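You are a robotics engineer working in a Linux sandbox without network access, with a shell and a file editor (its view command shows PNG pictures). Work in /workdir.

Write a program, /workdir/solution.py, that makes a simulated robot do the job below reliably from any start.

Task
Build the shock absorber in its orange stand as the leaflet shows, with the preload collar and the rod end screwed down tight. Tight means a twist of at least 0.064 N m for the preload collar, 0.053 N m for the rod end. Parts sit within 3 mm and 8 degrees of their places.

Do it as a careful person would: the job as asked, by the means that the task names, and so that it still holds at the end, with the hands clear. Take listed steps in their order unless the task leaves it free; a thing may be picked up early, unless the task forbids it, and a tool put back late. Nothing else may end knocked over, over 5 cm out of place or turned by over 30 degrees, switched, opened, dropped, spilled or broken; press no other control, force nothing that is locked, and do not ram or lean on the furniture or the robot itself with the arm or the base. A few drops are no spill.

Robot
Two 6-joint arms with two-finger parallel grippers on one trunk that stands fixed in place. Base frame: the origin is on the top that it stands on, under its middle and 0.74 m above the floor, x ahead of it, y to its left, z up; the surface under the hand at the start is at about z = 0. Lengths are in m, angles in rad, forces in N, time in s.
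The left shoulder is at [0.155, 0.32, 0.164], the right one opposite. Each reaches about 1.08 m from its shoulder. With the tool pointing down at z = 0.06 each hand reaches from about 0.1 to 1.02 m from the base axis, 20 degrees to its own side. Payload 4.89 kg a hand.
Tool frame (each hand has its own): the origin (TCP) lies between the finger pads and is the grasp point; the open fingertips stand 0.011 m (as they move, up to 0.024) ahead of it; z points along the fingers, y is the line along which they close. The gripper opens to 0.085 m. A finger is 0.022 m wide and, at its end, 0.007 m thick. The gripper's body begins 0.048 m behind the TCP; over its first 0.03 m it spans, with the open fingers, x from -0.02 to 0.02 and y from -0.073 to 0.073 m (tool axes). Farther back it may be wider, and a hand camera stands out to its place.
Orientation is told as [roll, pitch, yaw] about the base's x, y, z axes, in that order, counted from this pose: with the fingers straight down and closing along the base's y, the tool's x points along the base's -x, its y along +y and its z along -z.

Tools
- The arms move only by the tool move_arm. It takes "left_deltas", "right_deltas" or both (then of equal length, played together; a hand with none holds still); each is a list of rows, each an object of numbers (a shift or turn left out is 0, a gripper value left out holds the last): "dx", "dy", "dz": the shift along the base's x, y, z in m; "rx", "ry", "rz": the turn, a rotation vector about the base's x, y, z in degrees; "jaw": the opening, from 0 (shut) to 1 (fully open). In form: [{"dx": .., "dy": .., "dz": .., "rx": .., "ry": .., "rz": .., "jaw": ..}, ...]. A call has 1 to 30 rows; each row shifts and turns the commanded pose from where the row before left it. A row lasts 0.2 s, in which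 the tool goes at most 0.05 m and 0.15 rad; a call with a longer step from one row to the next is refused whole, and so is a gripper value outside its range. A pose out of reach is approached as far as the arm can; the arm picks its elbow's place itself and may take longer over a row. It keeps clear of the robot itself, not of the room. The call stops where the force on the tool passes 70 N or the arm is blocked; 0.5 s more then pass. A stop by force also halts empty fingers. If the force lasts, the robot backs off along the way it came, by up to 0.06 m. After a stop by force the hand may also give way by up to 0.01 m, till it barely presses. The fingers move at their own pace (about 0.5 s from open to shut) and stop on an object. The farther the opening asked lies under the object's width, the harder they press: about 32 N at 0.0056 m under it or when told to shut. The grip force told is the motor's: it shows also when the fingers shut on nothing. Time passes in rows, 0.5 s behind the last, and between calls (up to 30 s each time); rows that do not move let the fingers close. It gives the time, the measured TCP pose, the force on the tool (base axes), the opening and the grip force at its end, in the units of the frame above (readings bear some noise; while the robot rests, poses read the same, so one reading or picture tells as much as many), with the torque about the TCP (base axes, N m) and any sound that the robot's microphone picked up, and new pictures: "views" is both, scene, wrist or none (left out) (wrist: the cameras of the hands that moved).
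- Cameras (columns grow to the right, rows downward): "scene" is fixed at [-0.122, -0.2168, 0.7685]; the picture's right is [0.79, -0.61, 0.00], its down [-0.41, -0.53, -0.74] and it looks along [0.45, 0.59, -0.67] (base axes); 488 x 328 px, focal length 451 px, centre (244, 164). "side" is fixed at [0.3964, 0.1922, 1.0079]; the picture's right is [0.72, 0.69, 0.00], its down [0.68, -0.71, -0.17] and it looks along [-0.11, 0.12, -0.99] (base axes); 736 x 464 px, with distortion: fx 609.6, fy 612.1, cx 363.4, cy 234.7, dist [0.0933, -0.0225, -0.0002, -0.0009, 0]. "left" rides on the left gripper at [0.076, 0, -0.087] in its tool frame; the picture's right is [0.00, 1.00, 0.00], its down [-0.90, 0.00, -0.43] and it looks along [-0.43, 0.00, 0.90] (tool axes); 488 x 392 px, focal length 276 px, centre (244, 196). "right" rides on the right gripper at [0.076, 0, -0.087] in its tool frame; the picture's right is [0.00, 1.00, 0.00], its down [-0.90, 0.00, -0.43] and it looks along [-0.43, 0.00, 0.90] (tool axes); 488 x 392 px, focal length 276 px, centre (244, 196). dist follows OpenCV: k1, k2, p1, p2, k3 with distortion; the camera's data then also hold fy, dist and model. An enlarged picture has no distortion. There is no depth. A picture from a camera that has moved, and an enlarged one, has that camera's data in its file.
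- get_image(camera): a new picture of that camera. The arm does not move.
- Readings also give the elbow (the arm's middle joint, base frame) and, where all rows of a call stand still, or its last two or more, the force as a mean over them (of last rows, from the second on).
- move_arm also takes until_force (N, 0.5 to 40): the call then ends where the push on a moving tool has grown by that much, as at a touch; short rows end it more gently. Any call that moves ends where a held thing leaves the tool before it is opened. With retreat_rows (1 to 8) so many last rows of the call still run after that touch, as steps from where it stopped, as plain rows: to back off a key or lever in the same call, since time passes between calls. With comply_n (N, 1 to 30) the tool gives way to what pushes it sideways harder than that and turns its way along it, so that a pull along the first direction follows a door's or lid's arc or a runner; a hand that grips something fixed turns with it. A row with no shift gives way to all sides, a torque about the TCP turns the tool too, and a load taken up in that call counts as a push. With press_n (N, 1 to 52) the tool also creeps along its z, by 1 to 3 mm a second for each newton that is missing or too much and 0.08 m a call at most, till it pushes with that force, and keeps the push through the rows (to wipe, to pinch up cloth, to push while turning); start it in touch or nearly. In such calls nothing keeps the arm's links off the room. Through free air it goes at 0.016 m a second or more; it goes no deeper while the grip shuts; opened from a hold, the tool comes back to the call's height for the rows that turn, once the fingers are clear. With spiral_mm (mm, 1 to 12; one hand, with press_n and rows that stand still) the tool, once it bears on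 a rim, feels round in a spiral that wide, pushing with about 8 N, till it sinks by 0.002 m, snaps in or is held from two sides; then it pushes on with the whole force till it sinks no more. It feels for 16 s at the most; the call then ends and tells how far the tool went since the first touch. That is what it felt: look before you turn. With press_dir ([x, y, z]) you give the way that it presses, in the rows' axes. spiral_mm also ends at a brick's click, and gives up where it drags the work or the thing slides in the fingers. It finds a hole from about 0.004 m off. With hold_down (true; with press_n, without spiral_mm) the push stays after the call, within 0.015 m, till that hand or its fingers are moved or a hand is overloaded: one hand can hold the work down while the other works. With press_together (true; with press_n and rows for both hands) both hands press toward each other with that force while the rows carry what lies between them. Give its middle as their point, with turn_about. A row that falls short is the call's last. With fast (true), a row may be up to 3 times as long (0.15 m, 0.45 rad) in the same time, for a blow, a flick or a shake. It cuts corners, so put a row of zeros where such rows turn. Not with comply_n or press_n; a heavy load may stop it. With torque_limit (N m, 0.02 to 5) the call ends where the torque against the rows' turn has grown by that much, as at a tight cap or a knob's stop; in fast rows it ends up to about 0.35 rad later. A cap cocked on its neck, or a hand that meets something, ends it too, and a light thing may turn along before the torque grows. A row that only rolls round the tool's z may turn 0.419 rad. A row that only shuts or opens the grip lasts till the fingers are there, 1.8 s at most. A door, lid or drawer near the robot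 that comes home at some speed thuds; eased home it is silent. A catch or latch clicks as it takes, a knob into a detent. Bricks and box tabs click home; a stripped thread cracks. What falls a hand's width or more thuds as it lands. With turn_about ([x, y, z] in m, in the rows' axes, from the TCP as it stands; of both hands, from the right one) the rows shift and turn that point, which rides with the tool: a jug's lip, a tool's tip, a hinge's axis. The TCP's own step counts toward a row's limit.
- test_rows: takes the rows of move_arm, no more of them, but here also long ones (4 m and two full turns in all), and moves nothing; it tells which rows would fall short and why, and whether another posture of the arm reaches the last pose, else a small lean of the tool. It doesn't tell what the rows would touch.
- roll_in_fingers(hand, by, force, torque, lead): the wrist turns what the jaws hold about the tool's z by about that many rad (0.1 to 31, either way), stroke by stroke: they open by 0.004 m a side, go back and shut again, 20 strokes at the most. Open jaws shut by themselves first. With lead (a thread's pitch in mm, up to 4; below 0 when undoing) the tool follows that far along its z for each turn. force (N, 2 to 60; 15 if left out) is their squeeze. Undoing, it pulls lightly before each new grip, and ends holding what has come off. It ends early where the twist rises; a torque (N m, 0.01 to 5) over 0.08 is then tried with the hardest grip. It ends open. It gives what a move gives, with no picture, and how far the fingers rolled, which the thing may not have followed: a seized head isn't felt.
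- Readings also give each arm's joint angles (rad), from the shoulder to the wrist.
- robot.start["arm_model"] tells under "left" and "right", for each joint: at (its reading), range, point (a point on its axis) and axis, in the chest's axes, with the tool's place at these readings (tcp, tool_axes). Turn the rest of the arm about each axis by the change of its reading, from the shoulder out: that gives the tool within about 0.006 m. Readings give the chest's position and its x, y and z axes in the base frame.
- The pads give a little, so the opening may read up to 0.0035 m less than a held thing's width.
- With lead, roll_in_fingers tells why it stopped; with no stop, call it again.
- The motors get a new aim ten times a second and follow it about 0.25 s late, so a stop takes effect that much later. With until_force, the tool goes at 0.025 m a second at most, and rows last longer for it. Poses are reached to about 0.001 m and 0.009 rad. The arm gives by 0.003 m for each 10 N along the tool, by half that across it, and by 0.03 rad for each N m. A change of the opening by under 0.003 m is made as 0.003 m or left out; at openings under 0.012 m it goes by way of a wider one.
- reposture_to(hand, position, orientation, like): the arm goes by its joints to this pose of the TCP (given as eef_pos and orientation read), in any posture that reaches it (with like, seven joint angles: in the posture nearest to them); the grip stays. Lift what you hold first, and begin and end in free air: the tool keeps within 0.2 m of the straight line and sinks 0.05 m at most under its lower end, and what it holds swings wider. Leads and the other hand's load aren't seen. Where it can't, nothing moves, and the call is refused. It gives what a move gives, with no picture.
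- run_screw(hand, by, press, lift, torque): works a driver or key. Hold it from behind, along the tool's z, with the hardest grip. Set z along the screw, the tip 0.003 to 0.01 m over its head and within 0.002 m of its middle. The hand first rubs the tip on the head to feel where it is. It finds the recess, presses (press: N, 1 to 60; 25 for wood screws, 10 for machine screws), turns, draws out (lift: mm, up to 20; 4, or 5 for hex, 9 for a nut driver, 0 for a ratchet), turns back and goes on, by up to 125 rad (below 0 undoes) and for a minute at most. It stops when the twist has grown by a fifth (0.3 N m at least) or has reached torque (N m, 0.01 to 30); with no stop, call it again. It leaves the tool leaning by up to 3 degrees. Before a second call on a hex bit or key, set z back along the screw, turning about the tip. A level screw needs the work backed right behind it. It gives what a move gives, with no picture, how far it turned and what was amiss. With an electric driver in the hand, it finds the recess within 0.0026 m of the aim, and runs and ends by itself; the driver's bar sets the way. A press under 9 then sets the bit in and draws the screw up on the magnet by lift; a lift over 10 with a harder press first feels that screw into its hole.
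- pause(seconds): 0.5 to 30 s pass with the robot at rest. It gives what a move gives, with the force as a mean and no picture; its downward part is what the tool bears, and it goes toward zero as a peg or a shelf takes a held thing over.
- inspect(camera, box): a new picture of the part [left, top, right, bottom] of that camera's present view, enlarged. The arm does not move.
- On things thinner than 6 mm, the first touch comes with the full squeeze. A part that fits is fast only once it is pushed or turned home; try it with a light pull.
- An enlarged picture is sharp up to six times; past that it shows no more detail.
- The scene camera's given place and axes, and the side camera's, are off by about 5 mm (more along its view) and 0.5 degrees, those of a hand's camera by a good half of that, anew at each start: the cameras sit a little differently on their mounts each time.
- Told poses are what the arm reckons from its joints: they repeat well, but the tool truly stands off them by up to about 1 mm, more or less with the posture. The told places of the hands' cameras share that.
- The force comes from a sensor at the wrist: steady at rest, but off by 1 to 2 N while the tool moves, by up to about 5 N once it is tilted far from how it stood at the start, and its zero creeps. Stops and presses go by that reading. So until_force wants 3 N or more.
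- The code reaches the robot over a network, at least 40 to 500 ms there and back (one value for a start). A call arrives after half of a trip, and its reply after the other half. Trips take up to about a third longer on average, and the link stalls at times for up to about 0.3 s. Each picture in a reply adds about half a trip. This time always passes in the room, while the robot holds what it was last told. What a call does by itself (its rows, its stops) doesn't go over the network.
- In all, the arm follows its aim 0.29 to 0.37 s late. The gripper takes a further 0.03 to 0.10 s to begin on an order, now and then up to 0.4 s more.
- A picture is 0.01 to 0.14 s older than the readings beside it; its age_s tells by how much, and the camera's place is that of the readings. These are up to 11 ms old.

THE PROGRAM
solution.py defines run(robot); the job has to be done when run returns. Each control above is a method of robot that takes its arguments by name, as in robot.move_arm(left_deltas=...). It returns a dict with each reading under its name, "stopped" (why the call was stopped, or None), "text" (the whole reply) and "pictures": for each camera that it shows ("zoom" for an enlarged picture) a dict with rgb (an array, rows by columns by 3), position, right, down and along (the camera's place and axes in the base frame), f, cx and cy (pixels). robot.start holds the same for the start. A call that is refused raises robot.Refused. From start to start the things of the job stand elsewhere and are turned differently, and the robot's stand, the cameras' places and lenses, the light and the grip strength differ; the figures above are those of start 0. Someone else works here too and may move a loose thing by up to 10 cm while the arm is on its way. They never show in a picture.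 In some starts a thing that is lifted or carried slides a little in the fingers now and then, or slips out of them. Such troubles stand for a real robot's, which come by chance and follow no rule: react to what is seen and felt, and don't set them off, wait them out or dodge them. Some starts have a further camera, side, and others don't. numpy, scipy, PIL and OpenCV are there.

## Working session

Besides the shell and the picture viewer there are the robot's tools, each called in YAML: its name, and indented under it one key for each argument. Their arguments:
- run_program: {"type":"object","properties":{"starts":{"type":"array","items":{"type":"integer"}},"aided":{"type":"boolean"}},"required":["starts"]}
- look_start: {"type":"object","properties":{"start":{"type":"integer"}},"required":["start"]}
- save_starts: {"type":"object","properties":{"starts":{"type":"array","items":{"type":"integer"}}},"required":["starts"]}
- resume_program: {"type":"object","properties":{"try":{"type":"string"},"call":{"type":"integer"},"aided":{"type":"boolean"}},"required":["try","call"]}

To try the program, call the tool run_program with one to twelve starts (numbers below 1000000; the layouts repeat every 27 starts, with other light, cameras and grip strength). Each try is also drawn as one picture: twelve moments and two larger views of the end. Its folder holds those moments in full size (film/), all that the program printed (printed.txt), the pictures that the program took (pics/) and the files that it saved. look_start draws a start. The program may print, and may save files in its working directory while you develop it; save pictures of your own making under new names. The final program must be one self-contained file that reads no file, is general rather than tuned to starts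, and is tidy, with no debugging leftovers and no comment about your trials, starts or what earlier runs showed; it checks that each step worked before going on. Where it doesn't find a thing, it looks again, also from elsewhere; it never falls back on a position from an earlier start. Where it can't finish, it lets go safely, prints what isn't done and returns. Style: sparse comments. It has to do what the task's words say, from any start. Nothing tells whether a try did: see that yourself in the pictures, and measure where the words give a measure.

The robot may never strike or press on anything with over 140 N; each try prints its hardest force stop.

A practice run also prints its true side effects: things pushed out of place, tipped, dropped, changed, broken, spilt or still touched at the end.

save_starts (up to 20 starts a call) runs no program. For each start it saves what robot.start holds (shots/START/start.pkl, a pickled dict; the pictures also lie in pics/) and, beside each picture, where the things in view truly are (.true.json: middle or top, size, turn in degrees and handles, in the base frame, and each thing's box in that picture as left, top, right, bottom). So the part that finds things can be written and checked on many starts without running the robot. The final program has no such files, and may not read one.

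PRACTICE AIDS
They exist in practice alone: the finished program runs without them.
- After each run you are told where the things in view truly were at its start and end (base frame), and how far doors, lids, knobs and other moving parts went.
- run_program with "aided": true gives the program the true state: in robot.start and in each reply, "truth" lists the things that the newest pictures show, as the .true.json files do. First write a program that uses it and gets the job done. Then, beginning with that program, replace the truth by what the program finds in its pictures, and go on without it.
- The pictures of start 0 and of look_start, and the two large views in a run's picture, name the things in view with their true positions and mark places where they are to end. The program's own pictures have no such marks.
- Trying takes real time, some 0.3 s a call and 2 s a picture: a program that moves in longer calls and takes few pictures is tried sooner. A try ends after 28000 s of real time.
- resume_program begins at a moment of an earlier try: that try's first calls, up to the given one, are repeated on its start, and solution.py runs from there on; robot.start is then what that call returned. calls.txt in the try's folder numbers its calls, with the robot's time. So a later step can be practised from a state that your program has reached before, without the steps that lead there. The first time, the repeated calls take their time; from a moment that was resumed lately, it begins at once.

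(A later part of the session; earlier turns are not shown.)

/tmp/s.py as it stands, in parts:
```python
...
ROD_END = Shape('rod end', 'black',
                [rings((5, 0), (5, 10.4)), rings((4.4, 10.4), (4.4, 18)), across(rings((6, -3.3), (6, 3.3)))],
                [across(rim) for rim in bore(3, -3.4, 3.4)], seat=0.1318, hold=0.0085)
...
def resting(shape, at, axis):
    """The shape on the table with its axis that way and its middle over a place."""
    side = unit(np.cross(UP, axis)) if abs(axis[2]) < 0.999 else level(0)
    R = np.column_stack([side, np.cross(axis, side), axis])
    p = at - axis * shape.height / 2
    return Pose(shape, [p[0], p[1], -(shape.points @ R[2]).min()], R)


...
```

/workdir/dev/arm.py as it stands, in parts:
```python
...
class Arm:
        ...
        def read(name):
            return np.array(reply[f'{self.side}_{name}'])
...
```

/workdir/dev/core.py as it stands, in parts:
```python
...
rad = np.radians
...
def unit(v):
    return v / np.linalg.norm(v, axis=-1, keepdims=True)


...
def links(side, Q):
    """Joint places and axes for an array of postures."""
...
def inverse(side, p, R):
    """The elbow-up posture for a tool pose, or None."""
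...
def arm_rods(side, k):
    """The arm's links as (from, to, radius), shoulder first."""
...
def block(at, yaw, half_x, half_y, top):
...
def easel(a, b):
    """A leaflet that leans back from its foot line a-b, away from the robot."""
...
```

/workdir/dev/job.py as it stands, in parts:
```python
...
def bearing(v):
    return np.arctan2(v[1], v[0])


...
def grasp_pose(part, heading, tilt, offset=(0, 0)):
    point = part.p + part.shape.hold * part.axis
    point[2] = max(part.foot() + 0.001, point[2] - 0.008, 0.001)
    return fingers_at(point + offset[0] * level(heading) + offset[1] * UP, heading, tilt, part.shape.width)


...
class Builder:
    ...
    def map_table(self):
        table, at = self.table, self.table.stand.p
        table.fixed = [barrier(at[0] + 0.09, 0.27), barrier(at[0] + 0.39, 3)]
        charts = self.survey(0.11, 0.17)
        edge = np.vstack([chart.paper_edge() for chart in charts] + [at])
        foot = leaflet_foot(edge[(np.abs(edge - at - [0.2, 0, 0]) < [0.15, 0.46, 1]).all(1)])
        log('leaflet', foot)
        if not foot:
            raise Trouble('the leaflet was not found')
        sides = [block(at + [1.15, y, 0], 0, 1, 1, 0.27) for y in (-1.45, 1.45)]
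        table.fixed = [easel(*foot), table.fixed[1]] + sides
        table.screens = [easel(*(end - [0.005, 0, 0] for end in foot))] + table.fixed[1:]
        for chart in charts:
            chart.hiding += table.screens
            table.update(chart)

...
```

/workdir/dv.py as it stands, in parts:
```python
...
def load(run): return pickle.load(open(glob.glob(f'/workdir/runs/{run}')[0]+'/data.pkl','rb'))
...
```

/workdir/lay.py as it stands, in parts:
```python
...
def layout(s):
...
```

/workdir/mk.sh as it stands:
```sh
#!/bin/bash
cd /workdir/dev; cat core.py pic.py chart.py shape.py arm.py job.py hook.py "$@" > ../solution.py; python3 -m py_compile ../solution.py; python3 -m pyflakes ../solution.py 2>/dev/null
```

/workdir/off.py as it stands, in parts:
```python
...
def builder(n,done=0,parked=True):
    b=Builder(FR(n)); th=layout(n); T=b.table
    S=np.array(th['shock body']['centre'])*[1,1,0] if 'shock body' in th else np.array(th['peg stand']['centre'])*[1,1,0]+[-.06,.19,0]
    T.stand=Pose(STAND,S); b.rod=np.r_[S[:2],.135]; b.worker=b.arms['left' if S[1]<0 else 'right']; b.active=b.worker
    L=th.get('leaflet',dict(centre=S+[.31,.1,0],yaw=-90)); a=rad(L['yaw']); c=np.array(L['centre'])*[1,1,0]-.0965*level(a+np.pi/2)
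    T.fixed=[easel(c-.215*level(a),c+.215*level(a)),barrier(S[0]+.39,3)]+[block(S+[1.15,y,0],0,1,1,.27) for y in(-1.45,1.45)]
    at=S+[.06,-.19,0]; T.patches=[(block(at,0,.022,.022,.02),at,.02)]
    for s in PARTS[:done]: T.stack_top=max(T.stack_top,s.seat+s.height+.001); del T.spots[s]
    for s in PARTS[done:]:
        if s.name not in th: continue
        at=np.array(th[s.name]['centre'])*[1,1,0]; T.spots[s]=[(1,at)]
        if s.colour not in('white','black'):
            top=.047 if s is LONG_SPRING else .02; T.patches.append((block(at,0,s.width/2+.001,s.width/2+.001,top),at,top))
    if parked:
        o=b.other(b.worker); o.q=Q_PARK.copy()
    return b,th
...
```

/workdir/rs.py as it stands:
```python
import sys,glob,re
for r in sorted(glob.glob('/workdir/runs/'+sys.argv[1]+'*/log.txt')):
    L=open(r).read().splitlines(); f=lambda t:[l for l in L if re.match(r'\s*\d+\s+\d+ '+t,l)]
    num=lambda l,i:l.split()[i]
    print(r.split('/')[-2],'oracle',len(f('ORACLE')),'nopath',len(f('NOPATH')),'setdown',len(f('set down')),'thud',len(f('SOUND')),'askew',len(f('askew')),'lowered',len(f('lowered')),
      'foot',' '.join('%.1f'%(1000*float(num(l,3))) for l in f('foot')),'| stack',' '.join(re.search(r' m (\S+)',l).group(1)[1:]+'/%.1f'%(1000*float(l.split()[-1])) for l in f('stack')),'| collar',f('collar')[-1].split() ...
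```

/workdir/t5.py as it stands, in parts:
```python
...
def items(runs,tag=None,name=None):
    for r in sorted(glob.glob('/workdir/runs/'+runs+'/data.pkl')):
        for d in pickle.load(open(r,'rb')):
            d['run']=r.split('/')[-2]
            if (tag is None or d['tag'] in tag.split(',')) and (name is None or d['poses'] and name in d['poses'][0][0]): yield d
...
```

run_program:
  starts: [6,3,11,12,15,16]
  aided: true

```text
start 6: the program ran to its end; ended at 813 s after 447 calls; force stops 0; side effects: none; picture: runs/045_start6/film.png
truly, at the start (base frame, m): short spring middle [0.061, 0.169, 0.009], turned 35.0 degrees; spring coupler middle [0.259, 0.463, 0.007], turned 87.0 degrees; bump stop middle [0.161, 0.077, 0.007], turned 71.0 degrees; long spring middle [0.197, 0.552, 0.023], turned 142.0 degrees; spring seat middle [0.17, 0.262, 0.006], turned 119.0 degrees; preload collar middle [0.255, 0.206, 0.006], turned -15.0 degrees; rod end middle [0.185, 0.388, 0.005], turned 34.0 degrees; leaflet middle [0.509, 0.389, 0.133], turned -89.0 degrees; peg stand middle [0.31, 0.13, 0.009], turned -90.0 degrees; shock body middle [0.25, 0.32, 0.075], turned -90.0 degrees; gearbox cover middle [0.325, -0.128, 0.016], turned -87.0 degrees; skate bearing middle [0.226, -0.088, 0.017], turned -90.0 degrees; skate bearing middle [0.226, -0.13, 0.017], turned -90.0 degrees
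truly, at the end (base frame, m): short spring middle [0.25, 0.32, 0.058], turned -62.0 degrees; spring coupler middle [0.25, 0.32, 0.07], turned 88.0 degrees; bump stop middle [0.25, 0.32, 0.099], turned -5.0 degrees; long spring middle [0.25, 0.32, 0.096], turned 133.0 degrees; spring seat middle [0.25, 0.32, 0.121], turned 111.0 degrees; preload collar middle [0.25, 0.32, 0.046], turned -42.0 degrees; rod end middle [0.25, 0.32, 0.141], turned 90.0 degrees
The shock absorber is built.
calls 447 t 812.8 cpu 21

start 3: the program ran to its end; ended at 742 s after 395 calls; force stops 0; side effects: none; picture: runs/045_start3/film.png
truly, at the start (base frame, m): short spring middle [0.374, 0.23, 0.009], turned -121.0 degrees; spring coupler middle [0.452, 0.263, 0.007], turned 108.0 degrees; bump stop middle [0.271, 0.219, 0.007], turned 48.0 degrees; long spring middle [0.186, 0.126, 0.023], turned -132.0 degrees; spring seat middle [0.415, 0.083, 0.006], turned 102.0 degrees; preload collar middle [0.297, 0.474, 0.006], turned -66.0 degrees; rod end middle [0.256, 0.35, 0.005], turned 48.0 degrees; peg stand middle [0.36, 0.08, 0.009], turned -90.0 degrees; shock body middle [0.3, 0.27, 0.075], turned -90.0 degrees; gearbox cover middle [0.375, -0.178, 0.016], turned -87.0 degrees; skate bearing middle [0.276, -0.138, 0.017], turned -90.0 degrees
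truly, at the end (base frame, m): short spring middle [0.3, 0.27, 0.058], turned -167.0 degrees; spring coupler middle [0.3, 0.271, 0.07], turned 111.0 degrees; bump stop middle [0.3, 0.27, 0.099], turned 103.0 degrees; long spring middle [0.3, 0.27, 0.096], turned 162.0 degrees; spring seat middle [0.3, 0.27, 0.121], turned 54.0 degrees; preload collar middle [0.3, 0.27, 0.046], turned -74.0 degrees; rod end middle [0.3, 0.27, 0.141], turned -90.0 degrees
The shock absorber is built.
calls 395 t 742.2 cpu 20

start 11: the program ran to its end; ended at 720 s after 372 calls; force stops 0; side effects: none; picture: runs/045_start11/film.png
truly, at the start (base frame, m): short spring middle [0.227, 0.273, 0.009], turned -97.0 degrees; spring coupler middle [0.26, 0.135, 0.007], turned -51.0 degrees; long spring middle [0.415, 0.341, 0.023], turned 126.0 degrees; spring seat middle [0.262, 0.35, 0.006], turned -73.0 degrees; preload collar middle [0.441, 0.239, 0.006], turned -164.0 degrees; rod end middle [0.151, 0.196, 0.005], turned 10.0 degrees; peg stand middle [0.36, 0.08, 0.009], turned -90.0 degrees; gearbox cover middle [0.375, -0.178, 0.016], turned -87.0 degrees; shock body middle [0.3, 0.27, 0.075], turned -90.0 degrees; skate bearing middle [0.276, -0.138, 0.017], turned -90.0 degrees; skate bearing middle [0.276, -0.18, 0.017], turned -90.0 degrees; skate bearing middle [0.234, -0.138, 0.017], turned -90.0 degrees; bearing rack middle [0.255, -0.18, 0.009], turned -90.0 degrees; leaflet middle [0.615, 0.379, 0.133], turned -93.0 degrees; skate bearing middle [0.234, -0.18, 0.017], turned -90.0 degrees; skate bearing middle [0.234, -0.222, 0.017], turned -90.0 degrees
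truly, at the end (base frame, m): short spring middle [0.3, 0.27, 0.058], turned 35.0 degrees; spring coupler middle [0.3, 0.27, 0.07], turned -120.0 degrees; bump stop middle [0.3, 0.27, 0.099], turned -66.0 degrees; long spring middle [0.3, 0.27, 0.096], turned 150.0 degrees; spring seat middle [0.3, 0.27, 0.121], turned -131.0 degrees; preload collar middle [0.3, 0.27, 0.046], turned -151.0 degrees; rod end middle [0.3, 0.27, 0.141], turned -90.0 degrees
The shock absorber is built.
calls 372 t 719.5 cpu 18

start 12: the program ran to its end; ended at 953 s after 451 calls; force stops 0; side effects: none; picture: runs/045_start12/film.png
truly, at the start (base frame, m): short spring middle [0.227, 0.208, 0.009], turned -21.0 degrees; spring coupler middle [0.379, 0.352, 0.007], turned -154.0 degrees; bump stop middle [0.226, 0.461, 0.007], turned 163.0 degrees; long spring middle [0.382, 0.401, 0.023], turned 82.0 degrees; spring seat middle [0.411, 0.234, 0.006], turned 78.0 degrees; preload collar middle [0.363, 0.175, 0.006], turned 114.0 degrees; rod end middle [0.349, -0.023, 0.005], turned 81.0 degrees; peg stand middle [0.36, 0.08, 0.009], turned -90.0 degrees; gearbox cover middle [0.375, -0.178, 0.016], turned -87.0 degrees; shock body middle [0.3, 0.27, 0.075], turned -90.0 degrees; leaflet middle [0.593, 0.409, 0.133], turned -91.0 degrees
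truly, at the end (base frame, m): short spring middle [0.3, 0.27, 0.058], turned 130.0 degrees; spring coupler middle [0.3, 0.27, 0.07], turned -147.0 degrees; bump stop middle [0.3, 0.27, 0.099], turned 147.0 degrees; long spring middle [0.3, 0.27, 0.096], turned 100.0 degrees; spring seat middle [0.3, 0.27, 0.121], turned 78.0 degrees; preload collar middle [0.3, 0.27, 0.046], turned 98.0 degrees; rod end middle [0.3, 0.27, 0.141], turned -90.0 degrees
preload collar: the fingers did not close on it
The shock absorber is built.
calls 451 t 953.2 cpu 21

start 15: the program ran to its end; ended at 853 s after 422 calls; force stops 0; side effects: none; picture: runs/045_start15/film.png
truly, at the start (base frame, m): short spring middle [0.373, 0.183, 0.009], turned 115.0 degrees; spring coupler middle [0.203, 0.414, 0.007], turned 5.0 degrees; bump stop middle [0.165, 0.25, 0.007], turned 80.0 degrees; long spring middle [0.422, 0.457, 0.023], turned 160.0 degrees; spring seat middle [0.332, 0.262, 0.006], turned -39.0 degrees; preload collar middle [0.255, 0.476, 0.006], turned 28.0 degrees; rod end middle [0.278, 0.058, 0.005], turned 3.0 degrees; leaflet middle [0.561, 0.386, 0.133], turned -91.0 degrees; shock body middle [0.25, 0.32, 0.075], turned -90.0 degrees; peg stand middle [0.31, 0.13, 0.009], turned -90.0 degrees; gearbox cover middle [0.325, -0.128, 0.016], turned -87.0 degrees; skate bearing middle [0.226, -0.088, 0.017], turned -90.0 degrees; skate bearing middle [0.226, -0.13, 0.017], turned -90.0 degrees; skate bearing middle [0.184, -0.088, 0.017], turned -90.0 degrees
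truly, at the end (base frame, m): short spring middle [0.25, 0.32, 0.058], turned -31.0 degrees; spring coupler middle [0.25, 0.32, 0.07], turned -41.0 degrees; bump stop middle [0.25, 0.32, 0.099], turned 57.0 degrees; long spring middle [0.25, 0.32, 0.096], turned -148.0 degrees; spring seat middle [0.25, 0.32, 0.121], turned -57.0 degrees; preload collar middle [0.25, 0.32, 0.046], turned 45.0 degrees; rod end middle [0.25, 0.32, 0.141], turned 90.0 degrees
rod end: the fingers came down on something
The shock absorber is built.
calls 422 t 853.1 cpu 19

start 16: the program ran to its end; ended at 748 s after 416 calls; force stops 0; side effects: none; picture: runs/045_start16/film.png
truly, at the start (base frame, m): short spring middle [0.233, 0.209, 0.009], turned -142.0 degrees; spring coupler middle [0.171, 0.176, 0.007], turned -15.0 degrees; bump stop middle [0.117, 0.158, 0.007], turned -30.0 degrees; long spring middle [0.215, 0.262, 0.023], turned 73.0 degrees; spring seat middle [0.208, 0.434, 0.006], turned 71.0 degrees; preload collar middle [0.297, 0.454, 0.006], turned 152.0 degrees; rod end middle [0.312, 0.374, 0.005], turned 78.0 degrees; leaflet middle [0.54, 0.431, 0.133], turned -94.0 degrees; shock body middle [0.25, 0.32, 0.075], turned -90.0 degrees; peg stand middle [0.31, 0.13, 0.009], turned -90.0 degrees; gearbox cover middle [0.325, -0.128, 0.016], turned -87.0 degrees; skate bearing middle [0.226, -0.088, 0.017], turned -90.0 degrees; skate bearing middle [0.226, -0.13, 0.017], turned -90.0 degrees; skate bearing middle [0.184, -0.088, 0.017], turned -90.0 degrees
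truly, at the end (base frame, m): short spring middle [0.25, 0.32, 0.058], turned -168.0 degrees; spring coupler middle [0.25, 0.32, 0.07], turned -81.0 degrees; bump stop middle [0.25, 0.32, 0.099], turned -98.0 degrees; long spring middle [0.25, 0.32, 0.096], turned 66.0 degrees; spring seat middle [0.25, 0.32, 0.121], turned 55.0 degrees; preload collar middle [0.25, 0.32, 0.046], turned 165.0 degrees; rod end middle [0.25, 0.32, 0.141], turned 91.0 degrees
The shock absorber is built.
calls 416 t 747.5 cpu 17
```

```bash
cd /workdir; python3 rs.py 045; grep -B8 -A12 TROUBLE runs/045_start12/log.txt | cut -c1-230; echo; grep -B8 -A12 TROUBLE runs/045_start15/log.txt | cut -c1-230; grep -A12 "peer <rod" runs/045_start6/log.txt | cut -c1-200 | head -30
```

```text
045_start11 oracle 0 nopath 0 setdown 0 thud 0 askew 0 lowered 8 foot 135.3 131.6 | stack .49/0.1 .51/-2.8 .49/0.1 .47/0.7 .50/1.0 .50/-0.6 .53/0.5 .69/-0.0 .70/-4.4 | collar 4.05 twist ['6.42', '0.17']
045_start12 oracle 0 nopath 0 setdown 2 thud 0 askew 0 lowered 8 foot 135.5 132.4 | stack .57/0.3 .56/-3.7 .66/1.2 .46/1.0 .52/0.8 .43/-0.1 .51/0.8 .74/-0.4 .73/-4.1 | collar 4.09 twist ['6.42', '0.19']
045_start15 oracle 0 nopath 0 setdown 1 thud 0 askew 0 lowered 8 foot 135.6 132.5 | stack .55/1.0 .56/-2.7 .49/1.2 .54/0.8 .49/0.8 .52/-0.5 .42/0.9 .59/0.7 .59/-3.2 | collar 4.34 twist ['6.42', '0.18']
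045_start16 oracle 0 nopath 0 setdown 1 thud 0 askew 0 lowered 8 foot 135.2 131.9 | stack .64/-0.1 .56/-3.7 .68/0.4 .55/0.6 .59/0.5 .50/0.4 .64/0.6 .65/0.2 .66/-4.4 | collar 4.85 twist ['6.42', '0.17']
045_start3 oracle 0 nopath 0 setdown 1 thud 0 askew 0 lowered 8 foot 135.0 131.5 | stack .56/1.1 .58/-3.2 .71/1.3 .54/1.1 .55/0.2 .59/-0.3 .58/0.8 .73/-0.2 .71/-4.2 | collar 4.12 twist ['6.42', '0.18']
045_start6 oracle 11 nopath 0 setdown 2 thud 0 askew 0 lowered 8 foot 135.4 132.3 | stack .66/0.6 .57/-4.6 .58/0.7 .59/0.8 .60/0.3 .47/-0.2 .55/0.7 .76/-0.4 .74/-4.7 | collar 4.07 twist ['6.42', '0.17']
 38    66 cap <cap [297.6 268.9  88.4] ax [0. 0. 1.] m 0.71 err [-2.4 -1.1] tilt 0> 
 38    66 lens [-1.0658  1.6281  2.317  -0.2326 -0.5192 -0.8235 -1.2206  1.478  -0.0432] [ 0.0291 -0.117  -0.1006  0.0236  0.1563 -0.0157  0.0246  0.0251 -0.1654  0.0807  0.088   0.0036]
 42    70 stand <stand [299.4 269.8   3. ] ax [0. 0. 1.] m 0.84 yaw 0.1 err [-0.6 -0.2] tilt 0> <rod [299.6 269.9 134.8] ax [0. 0. 1.] m 0.82 err [-0.4 -0.1] tilt 0>
 47    77 identify preload collar [0.39 0.6  0.52] [0.46 0.71 0.59]
 47    77 peer <preload collar [362.8 174.6   6.2] ax [0. 0. 1.] m 0.60 err [-0.2 -0.4  0.2] tilt 0> True 
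 49    83 grasp right True [150.   38.6] (0, 0) None
 50    83 hover <preload collar [362.6 175.    6.2] ax [0. 0. 1.] m 0.71 err [-0.4  0.   0.2] tilt 0> 
 55    92 grip 0.0 31.2 [-0.      0.0002 -0.0003]
 55    92 TROUBLE the fingers did not close on it
 62   102 identify preload collar [0.05 0.01 0.01] [0.12 0.12 0.08]
 62   102 peer <preload collar [357.4 160.8   6.2] ax [0. 0. 1.] m 0.01 err [66.4 -9.2  0.3] tilt 0> True 
 66   106 identify preload collar [0.38 0.61 0.48] [0.45 0.72 0.55]
 66   106 peer <preload collar [290.7 169.1   6.2] ax [0. 0. 1.] m 0.61 err [-0.3 -0.9  0.3] tilt 0> True 
 68   112 grasp right True [150.   38.6] (0, 0) None
 69   112 hover <preload collar [290.7 169.4   6.2] ax [0. 0. 1.] m 0.72 err [-0.3 -0.6  0.3] tilt 0> 
 74   122 grip 0.0296 38.3 [-0.0001  0.0001  0.0002]
 79   128 held <preload collar [299.  270.  151.9] ax [-0.  0.  1.] m 0.72 err [-0.   0.  -1.1] tilt 0>  <preload collar [299.5 270.1 153.3] ax [-0.  0.  1.] m 0.72 err [0.5 0.1 0.3] tilt 0>
 83   143 lowered True [0. 0. 0.] 0.04298103566791657 0.0442
 88   151 stack <preload collar [299.6 270.1  50.7] ax [0. 0. 1.] m 0.57 err [-0.4  0.1 -0.3] tilt 0>  0.00029214096048500726
 88   151 swing right -225.0 110.0 12
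 95   171 STOP stopped in row 13 (right hand): the torque grew by the amount asked; the commanded pose is now the measured one

298   559 hover <rod end [278.5  57.5   4.8] ax [ 0.05 -0.99 -0.08] m 0.62 err [ 0.5 -0.5 -0.2] tilt 95> 
303   568 grip 0.012 24.9 [-0.      0.0011  0.0005]
306   572 set down [0.2101 0.0937 0.    ] [100.   0.] [ 0.1796 -0.9797 -0.0887] 0.00045663203622963236
315   584 identify rod end [0.54] [0.61]
315   584 peer <rod end [210.4  93.9   4.8] ax [ 0.15 -0.98 -0.08] m 0.54 err [ 0.4 -0.1 -0.2] tilt 95> True 
317   590 grasp right True [98.8716 53.    ] (0, 0) None
318   590 hover <rod end [209.8  94.3   4.8] ax [ 0.19 -0.98 -0.08] m 0.58 err [-0.2  0.3 -0.2] tilt 95> 
322   599 STOP stopped in row 8 (right hand): the arm was blocked (forearm on something outside); the commanded pose is now the measured one
322   599 TROUBLE the fingers came down on something
329   606 identify rod end [0.48] [0.55]
329   606 peer <rod end [209.7  94.1   4.8] ax [ 0.18 -0.98 -0.08] m 0.48 err [-0.3  0.1 -0.2] tilt 95> True 
331   610 grasp right True [100.136  50.   ] (0, 0) None
332   610 hover <rod end [209.9  94.    4.8] ax [ 0.19 -0.98 -0.08] m 0.55 err [-0.1 -0.  -0.2] tilt 95> 
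337   619 grip 0.0115 24.4 [ 0.0001 -0.0001 -0.0002]
341   630 rod end heading 0.41000000000000014 327.9454080858127
343   632 held <rod end [250.2 320.2 156.9] ax [-0. -0.  1.] m 0.55 err [0.2 0.2 0.9] tilt 1>  <rod end [250.2 320.2 156.1] ax [-0. -0.  1.] m 0.55 err [0.2 0.2 0.1] tilt 1>
346   637 lowered True [0.0021 0.0034 0.    ] 0.13563090670263134 0.1318
347   637 held <rod end [252.8 324.1 149. ] ax [-0. -0.  1.] m 0.55 err [-0.2  0.1  0. ] tilt 1>  <rod end [252.8 324.1 149.3] ax [-0. -0.  1.] m 0.55 err [-0.2  0.1  0.3] tilt 1>
347   637 foot 0.13563090670263134 0.13563090670263134
351   644 lowered True [0. 0. 0.] 0.13245111035209226 0.1318
352   644 held <rod end [250.2 319.4 145.5] ax [ 0. -0.  1.] m 0.55 err [0.2 0.4 0.5] tilt 0>  <rod end [250.2 319.4 146.1] ax [ 0. -0.  1.] m 0.55 err [0.2 0.4 1.1] tilt 0>
299   521 peer <rod end [181.9 242.7   4.8] ax [-1.    0.05 -0.08] m 0.09 err [  -3.1 -145.3   -0.2] tilt 95> True 
303   525 identify rod end [0.66] [0.73]
303   525 peer <rod end [185.  387.9   4.8] ax [ 0.55 -0.83 -0.08] m 0.66 err [-0.  -0.1 -0.2] tilt 95> True 
304   525 ORACLE right hand would fall short: row 13, 16, 17, 18, 19, 21, 22 (row 13: the arm would meet the other arm; short by 0.007 m and 0.0 rad; no clear posture reaches the last pose from here; 
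305   525 ORACLE right hand would fall short: row 8, 9, 17 (row 8: the arm would meet the other arm; short by 0.009 m and 0.122 rad; no clear posture reaches the last pose from here; it does with the 
306   525 ORACLE right hand would fall short: row 14, 19, 20, 21, 22, 23 (row 14: the arm would meet the other arm; short by 0.014 m and 0.0 rad; no clear posture reaches the last pose from here; it d
307   525 ORACLE right hand would fall short: row 17, 18, 19, 20, 21 (row 17: the arm would meet the robot's body; short by 0.007 m and 0.0 rad; no clear posture reaches the last pose from here; it do
308   525 ORACLE right hand would fall short: row 6, 12, 13, 14 (row 6: the arm would meet the other arm; short by 0.013 m and 0.0 rad; no clear posture reaches the last pose from here; it does with t
309   525 ORACLE right hand would fall short: row 13, 14, 15 (row 13: the arm would meet the robot's body; short by 0.014 m and 0.0 rad; no clear posture reaches the last pose from here; it does with 
310   525 ORACLE right hand would fall short: row 17, 18, 19, 20, 21 (row 17: the arm would meet the robot's body; short by 0.005 m and 0.0 rad; no clear posture reaches the last pose from here; it do
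311   525 ORACLE right hand would fall short: row 13, 15, 16, 17, 18, 19, 20, 21, 22 (row 13: the arm would meet the other arm; short by 0.009 m and 0.0 rad; no clear posture reaches the last pose fro
312   525 ORACLE right hand would fall short: row 7, 13, 14, 15 (row 7: the arm would meet the other arm; short by 0.007 m and 0.0 rad; no clear posture reaches the last pose from here; it does with t
313   525 ORACLE right hand would fall short: row 17, 19, 20, 21, 22, 23, 24, 25, 26 (row 17: the arm would meet the other arm; short by 0.01 m and 0.0 rad; no clear posture reaches the last pose from
314   525 ORACLE right hand would fall short: row 13, 14, 15 (row 13: the arm would meet the robot's body; short by 0.012 m and 0.0 rad; no clear posture reaches the last pose from here; it does with 
317   534 grasp right True [-20. -12.] (0, 0) -12.000000000000002
--
334   556 peer <rod end [143.2 318.    4.8] ax [ 0.77 -0.64 -0.08] m 0.64 err [ 0.2  0.  -0.2] tilt 95> True 
336   558 grasp right True [-39.6021 -12.    ] (0, 0) -12.000000000000002
337   558 hover <rod end [143.4 318.2   4.8] ax [ 0.76 -0.64 -0.08] m 0.77 err [ 0.4  0.2 -0.2] tilt 95> 
342   566 grip 0.012 33.8 [-0.0002  0.0001 -0.    ]
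345   570 set down [0.1093 0.2689 0.    ] [-40. -12.] [ 0.7652 -0.6384 -0.0831] 0.00022250918447509413
354   581 identify rod end [0.62] [0.69]
354   581 peer <rod end [109.7 269.3   4.8] ax [ 0.77 -0.64 -0.08] m 0.62 err [ 0.7  0.3 -0.2] tilt 95> True 
356   587 grasp right True [140.2512  53.    ] (0, 0) None
357   587 hover <rod end [109.6 269.3   4.8] ax [ 0.76 -0.64 -0.08] m 0.77 err [ 0.6  0.3 -0.2] tilt 95> 
362   595 grip 0.0115 33.7 [-0.0003  0.     -0.0001]
366   604 rod end heading 0.41000000000000014 327.409716919305
368   606 held <rod end [250.9 320.  156.7] ax [0. 0. 1.] m 0.77 err [-0.1 -0.   0.7] tilt 0>  <rod end [250.9 320.  156.5] ax [0. 0. 1.] m 0.77 err [-0.1 -0.   0.5] tilt 0>
371   611 lowered True [0.0022 0.0034 0.    ] 0.135423116856912 0.1318
372   611 held <rod end [253.4 323.9 149.1] ax [0. 0. 1.] m 0.77 err [ 0.4 -0.1  0.1] tilt 0>  <rod end [253.4 323.9 149.1] ax [0. 0. 1.] m 0.77 err [ 0.4 -0.1  0.1] tilt 0>/workdir/rs.py:6: SyntaxWarning: invalid escape sequence '\d'
  'foot',' '.join('%.1f'%(1000*float(num(l,3))) for l in f('foot')),'| stack',' '.join(re.search(r' m (\S+)',l).group(1)[1:]+'/%.1f'%(1000*float(l.split()[-1])) for l in f('stack')),'| collar',f('collar')[-1].split()[3] if f('collar') else None,'twist',f('rod end \d')[-1].split()[4:] if f('rod end \d') else None)
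/workdir/rs.py:6: SyntaxWarning: invalid escape sequence '\d'
  'foot',' '.join('%.1f'%(1000*float(num(l,3))) for l in f('foot')),'| stack',' '.join(re.search(r' m (\S+)',l).group(1)[1:]+'/%.1f'%(1000*float(l.split()[-1])) for l in f('stack')),'| collar',f('collar')[-1].split()[3] if f('collar') else None,'twist',f('rod end \d')[-1].split()[4:] if f('rod end \d') else None)
```

```bash
cd /workdir; sed -i "s/f('rod end \\\\d')/f(r'rod end \\\\d')/g" rs.py; cat > off5.py <<'E'
from off import *
part=resting(ROD_END,np.array([.2098,.0943,0]),unit(np.array([.19,-.98,-.085])))
for tilt in (53,50):
  p,R=grasp_pose(part,bearing(-part.axis),rad(tilt))
  q=inverse('right',p,R); print(tilt,q); k=links('right',q)
  for a,b,r in arm_rods('right',k): print(a[0],b[0],r)
for n,t in layout(15).items(): print(n,t['centre'],t['size'],t['yaw'])
E
python3 off5.py; grep -n "^32[0-4] " runs/045_start15/calls.txt; ls runs/045_start15/pics | tail -30 | head -12
```

```text
53 [0.6649 0.6208 2.4925 3.6575 0.7802 2.276 ]
[ 0.06  -0.42   0.164] [-0.0356 -0.298   0.164 ] 0.067
[-0.0251 -0.3114  0.164 ] [ 0.1694 -0.1589  0.5097] 0.054
[ 0.2484 -0.2596  0.5097] [ 0.1589 -0.1455  0.5097] 0.064
[ 0.2502 -0.262   0.5097] [ 0.259  -0.2551  0.1178] 0.045
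[ 0.2725 -0.2724  0.1178] [ 0.1806 -0.1552  0.1178] 0.047
[ 0.1671 -0.1657  0.1075] [ 0.2479 -0.1024  0.1696] 0.047
[ 0.251  -0.1181  0.1816] [ 0.2388 -0.0553  0.1335] 0.047
50 [0.6881 0.5723 2.4822 3.5709 0.8318 2.2712]
[ 0.06  -0.42   0.164] [-0.0384 -0.3003  0.164 ] 0.067
[-0.0276 -0.3134  0.164 ] [ 0.1502 -0.1672  0.5213] 0.054
[ 0.2314 -0.2661  0.5213] [ 0.1394 -0.1541  0.5213] 0.064
[ 0.2334 -0.2684  0.5213] [ 0.2597 -0.2468  0.1308] 0.045
[ 0.2737 -0.2638  0.1308] [ 0.179  -0.1487  0.1308] 0.047
[ 0.1656 -0.1597  0.1209] [ 0.2462 -0.0934  0.1801] 0.047
[ 0.2491 -0.1085  0.193 ] [ 0.2375 -0.0483  0.1416] 0.047
short spring [0.373, 0.183, 0.009] [0.027, 0.027, 0.018] 115.0
spring coupler [0.203, 0.414, 0.007] [0.028, 0.028, 0.013] 5.0
bump stop [0.165, 0.25, 0.007] [0.013, 0.013, 0.013] 80.0
long spring [0.422, 0.457, 0.023] [0.027, 0.027, 0.046] 160.0
spring seat [0.332, 0.262, 0.006] [0.028, 0.028, 0.012] -39.0
preload collar [0.255, 0.476, 0.006] [0.03, 0.03, 0.012] 28.0
rod end [0.278, 0.058, 0.005] [0.012, 0.01, 0.027] 3.0
leaflet [0.561, 0.386, 0.133] [0.42, 0.193, 0.265] -91.0
shock body [0.25, 0.32, 0.075] [0.024, 0.024, 0.121] -90.0
peg stand [0.31, 0.13, 0.009] [0.04, 0.04, 0.017] -90.0
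gearbox cover [0.325, -0.128, 0.016] [0.144, 0.058, 0.033] -87.0
skate bearing [0.184, -0.088, 0.017] [0.022, 0.022, 0.007] -90.0
320:320 594.0 s move_arm
321:321 595.3 s move_arm
322:322 598.6 s move_arm
323:323 600.0 s move_arm
324:324 602.1 s move_arm
334_zoom.json
334_zoom.png
337_right.json
337_right.png
338_zoom.json
338_zoom.png
342_zoom.json
342_zoom.png
358_right.json
358_right.png
359_zoom.json
359_zoom.png
```

View /workdir/runs/045_start15/film.png

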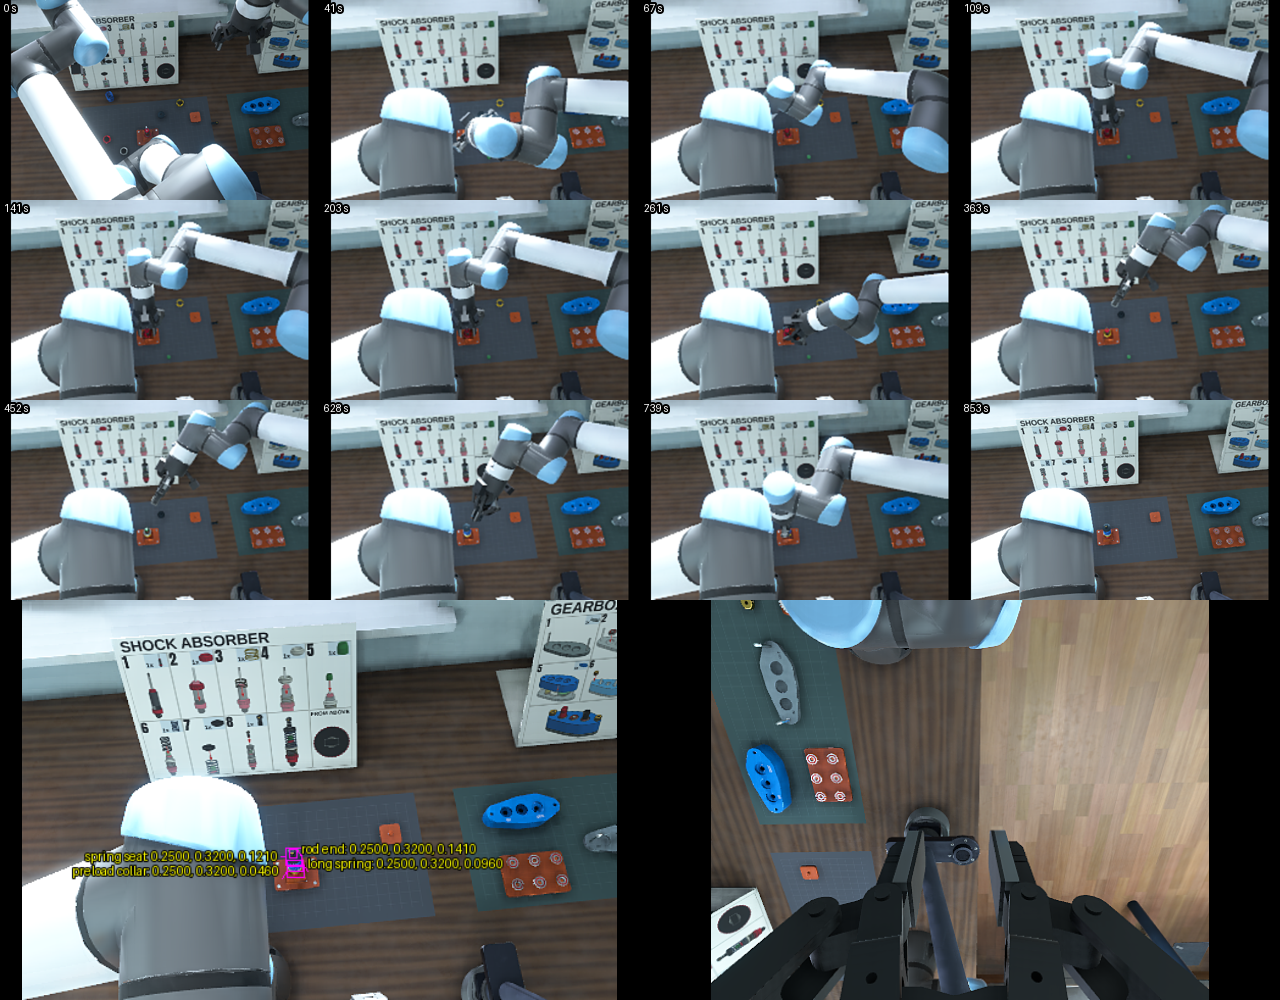

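```bash
cd /workdir; cat > off6.py <<'E'
import json,glob,numpy as np,pickle,collections
from lay import layout
names=collections.defaultdict(list)
for f in glob.glob('shots/*/pics/*.true.json'):
    n=int(f.split('/')[1]); th=layout(n%27)
    S=th['shock body']['centre'] if 'shock body' in th else None
    for t in json.load(open(f))['things']:
        if S: names[t['name']].append((n,tuple(np.round(S[:2],2)),tuple(np.round(t['centre'],3)),tuple(t['size'])))
for k,v in names.items():
    if k in('short spring','long spring','preload collar','spring coupler','bump stop','spring seat','rod end','shock body','leaflet'): continue
    print(k,sorted({(float(x[1][0]),float(x[1][1]),tuple(map(float,x[2])),x[3]) for x in v})[:7])
D=pickle.load(open('runs/045_start15/data.pkl','rb'))
for n,t in D[-1]['truth'].items(): print(n,t['centre'],t['size'])
E
python3 off6.py | cut -c1-700
```

```text
peg stand [(0.25, 0.22, (0.31, 0.03, 0.009), (0.04, 0.04, 0.017)), (0.25, 0.27, (0.31, 0.08, 0.009), (0.04, 0.04, 0.017)), (0.25, 0.32, (0.31, 0.13, 0.009), (0.04, 0.04, 0.017)), (0.25, 0.37, (0.31, 0.18, 0.009), (0.04, 0.04, 0.017)), (0.3, -0.13, (0.36, -0.32, 0.009), (0.04, 0.04, 0.017)), (0.3, 0.17, (0.36, -0.02, 0.009), (0.04, 0.04, 0.017)), (0.3, 0.22, (0.36, 0.03, 0.009), (0.04, 0.04, 0.017))]
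gearbox cover [(0.25, 0.22, (0.325, -0.228, 0.016), (0.144, 0.058, 0.033)), (0.25, 0.27, (0.325, -0.178, 0.016), (0.144, 0.058, 0.033)), (0.25, 0.32, (0.325, -0.128, 0.016), (0.144, 0.058, 0.033)), (0.25, 0.37, (0.325, -0.078, 0.016), (0.144, 0.058, 0.033)), (0.3, -0.13, (0.375, -0.578, 0.016), (0.144, 0.058, 0.033)), (0.3, -0.03, (0.375, -0.478, 0.016), (0.144, 0.058, 0.033)), (0.3, 0.17, (0.375, -0.278, 0.016), (0.144, 0.058, 0.033))]
skate bearing [(0.25, 0.22, (0.184, -0.188, 0.017), (0.022, 0.022, 0.007)), (0.25, 0.22, (0.226, -0.188, 0.017), (0.022, 0.022, 0.007)), (0.25, 0.27, (0.184, -0.18, 0.017), (0.022, 0.022, 0.007)), (0.25, 0.27, (0.184, -0.138, 0.017), (0.022, 0.022, 0.007)), (0.25, 0.27, (0.226, -0.18, 0.017), (0.022, 0.022, 0.007)), (0.25, 0.27, (0.226, -0.138, 0.017), (0.022, 0.022, 0.007)), (0.25, 0.32, (0.184, -0.172, 0.017), (0.022, 0.022, 0.007))]
bearing rack [(0.25, 0.27, (0.205, -0.18, 0.009), (0.122, 0.08, 0.017)), (0.25, 0.32, (0.205, -0.13, 0.009), (0.122, 0.08, 0.017)), (0.25, 0.37, (0.205, -0.08, 0.009), (0.122, 0.08, 0.017)), (0.3, -0.13, (0.255, -0.58, 0.009), (0.122, 0.08, 0.017)), (0.3, -0.03, (0.255, -0.48, 0.009), (0.122, 0.08, 0.017)), (0.3, 0.27, (0.255, -0.18, 0.009), (0.122, 0.08, 0.017))]
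short spring [0.25, 0.32, 0.058] [0.027, 0.027, 0.018]
spring coupler [0.25, 0.32, 0.07] [0.028, 0.028, 0.013]
bump stop [0.25, 0.32, 0.099] [0.013, 0.013, 0.013]
long spring [0.25, 0.32, 0.096] [0.027, 0.027, 0.046]
spring seat [0.25, 0.32, 0.121] [0.028, 0.028, 0.012]
preload collar [0.25, 0.32, 0.046] [0.03, 0.03, 0.012]
rod end [0.25, 0.32, 0.141] [0.012, 0.01, 0.027]
leaflet [0.561, 0.386, 0.133] [0.42, 0.193, 0.265]
shock body [0.25, 0.32, 0.075] [0.024, 0.024, 0.121]
peg stand [0.31, 0.13, 0.009] [0.04, 0.04, 0.017]
gearbox cover [0.325, -0.128, 0.016] [0.144, 0.058, 0.033]
skate bearing [0.226, -0.13, 0.017] [0.022, 0.022, 0.007]
bearing rack [0.205, -0.13, 0.009] [0.122, 0.08, 0.017]
```

```bash
cd /workdir; ls runs/045_start15/pics | head -12; python3 - <<'E'
import cv2,glob,numpy as np
fs=sorted(glob.glob('runs/045_start15/pics/*_right.png'))[:6]
ims=[cv2.imread(f) for f in fs]; print(fs)
cv2.imwrite('m.png',np.vstack([np.hstack(ims[:3]),np.hstack(ims[3:6])]))
E
```

```text
000_left.json
000_left.png
000_right.json
000_right.png
000_scene.json
000_scene.png
000_side.json
000_side.png
006_right.json
006_right.png
007_zoom.json
007_zoom.png
['runs/045_start15/pics/000_right.png', 'runs/045_start15/pics/006_right.png', 'runs/045_start15/pics/011_right.png', 'runs/045_start15/pics/014_right.png', 'runs/045_start15/pics/018_right.png', 'runs/045_start15/pics/021_right.png']
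```

View /workdir/m.png

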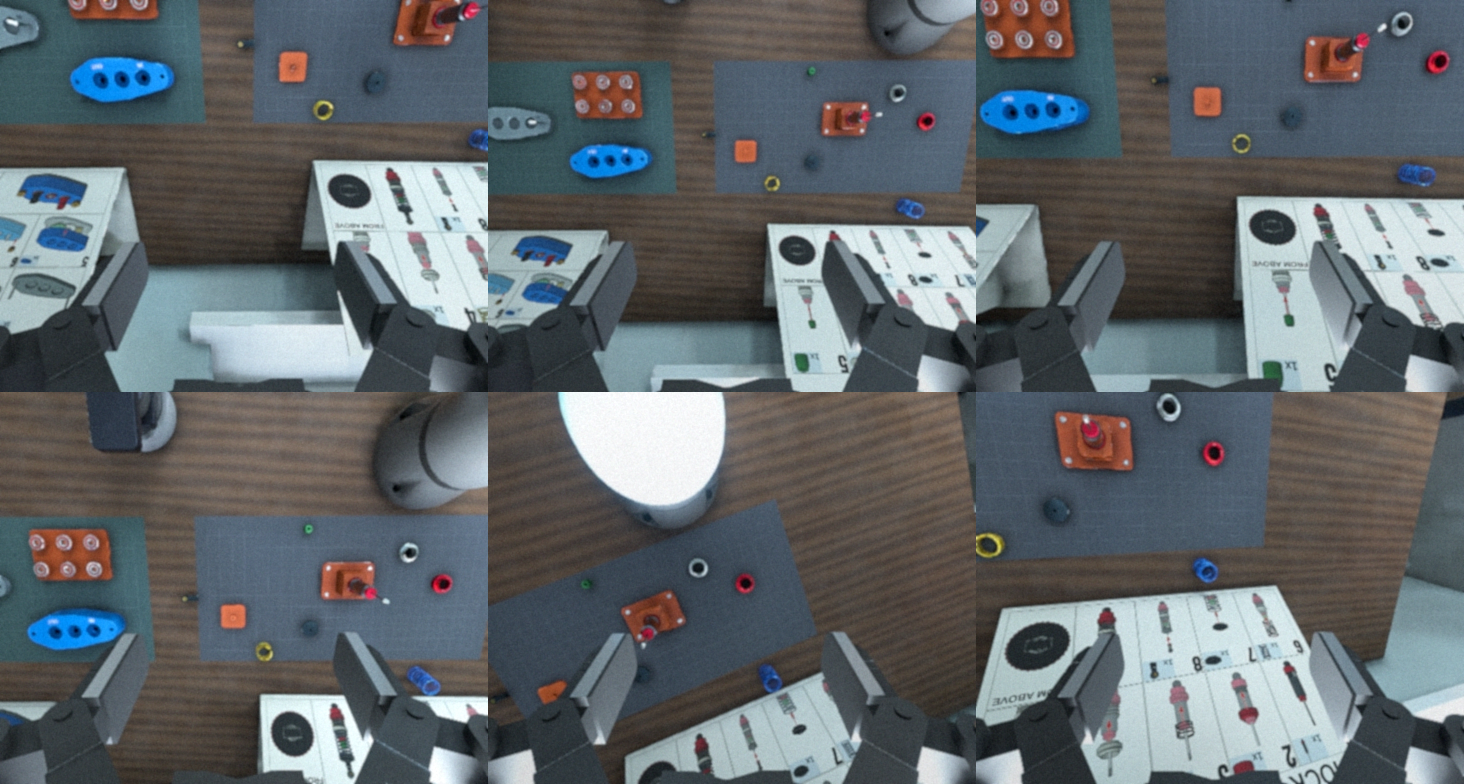

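```bash
cd /workdir; python3 - <<'E'
import cv2,json,numpy as np,glob
f=sorted(glob.glob('runs/045_start15/pics/*_right.png'))
a=cv2.imread(f[0])[0:60,0:80]; b=cv2.imread(f[1])[95:155,0:80]
cv2.imwrite('m.png',cv2.resize(np.hstack([a,b]),None,fx=8,fy=8,interpolation=cv2.INTER_CUBIC))
print(open(f[0][:-3]+'json').read()[:400]); print(open(f[1][:-3]+'json').read()[:400])
E
```

```text
{"position": [0.3091, 0.0506, 0.4706], "right": [-0.0012, 1.0, 0.0018], "down": [0.9034, 0.0003, 0.4288], "along": [0.4288, 0.0021, -0.9034], "f": 276.0, "cx": 244.0, "cy": 196.0, "age_s": 0.112}
{"position": [0.2798, 0.0994, 0.5499], "right": [-0.002, 1.0, 0.0018], "down": [0.9762, 0.0016, 0.2169], "along": [0.2169, 0.0022, -0.9762], "f": 276.0, "cx": 244.0, "cy": 196.0, "age_s": 0.101}
```

View /workdir/m.png

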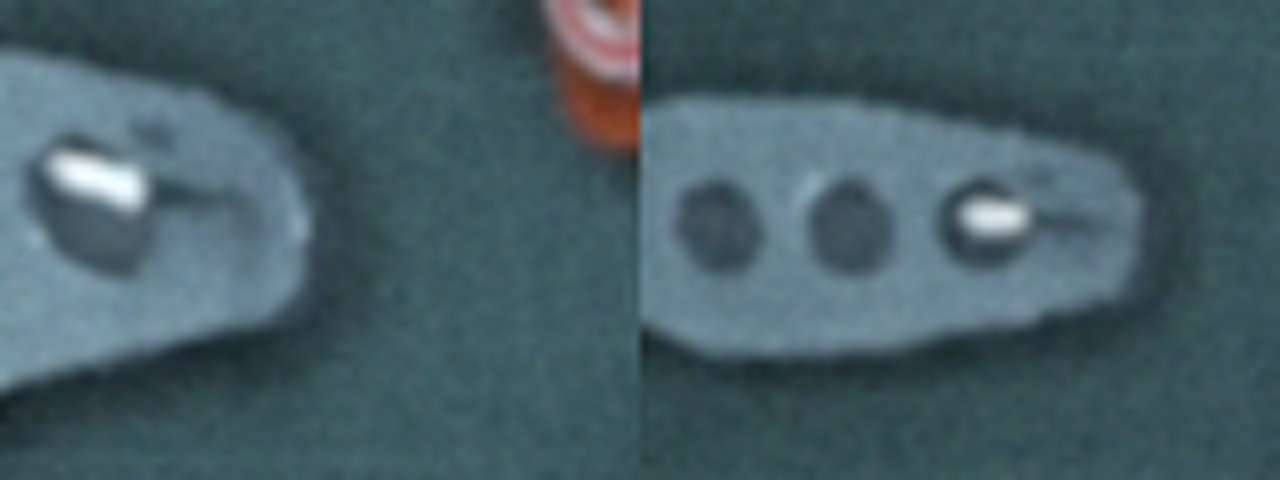

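```bash
cd /workdir; python3 - <<'E'
import json,numpy as np,glob
f=sorted(glob.glob('runs/045_start15/pics/*_right.json'))
def tri(pp):
    A=0;b=0
    for g,(u,v) in zip(f,pp):
        c=json.load(open(g)); d=np.array(c['along'])+np.array(c['right'])*(u-244)/276+np.array(c['down'])*(v-196)/276; d/=np.linalg.norm(d)
        M=np.eye(3)-np.outer(d,d); A=A+M; b=b+M@c['position']
    return np.linalg.solve(A,b).round(3)
print('top',tri([(55/8,163/8),((965-640)/8,95+216/8)]),'foot',tri([(240/8,205/8),((1100-640)/8,95+222/8)]))
E
cat runs/045_start15/pics/000_right.json >/dev/null; ls runs/045_start15/film
```

```text
top [ 0.26  -0.242  0.069] foot [ 0.259 -0.254  0.009]
00_0s.png
01_41s.png
02_67s.png
03_109s.png
04_141s.png
05_203s.png
06_261s.png
07_363s.png
08_452s.png
09_628s.png
10_739s.png
11_853s.png
```

```bash
cd /workdir; python3 - <<'E'
def sub(f,a,b):
    s=open(f).read(); assert s.count(a)==1,(f,a,s.count(a))
    open(f,'w').write(s.replace(a,b))
sub('dev/job.py','''        sides = [block(at + [1.15, y, 0], 0, 1, 1, 0.27) for y in (-1.45, 1.45)]
        table.fixed = [easel(*foot), table.fixed[1]] + sides
''','''        unseen = [block(at + [x, y, 0], 0, 1, 1, top) for x, top in ((1.15, 0.27), (0.5, 0.075)) for y in (-1.45, 1.45)]
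        table.fixed = [easel(*foot), table.fixed[1]] + unseen
''')
sub('off.py','''[block(S+[1.15,y,0],0,1,1,.27) for y in(-1.45,1.45)]''','''[block(S+[x,y,0],0,1,1,t) for x,t in((1.15,.27),(.5,.075)) for y in(-1.45,1.45)]''')
E
./mk.sh
```

```text
(no output)
```

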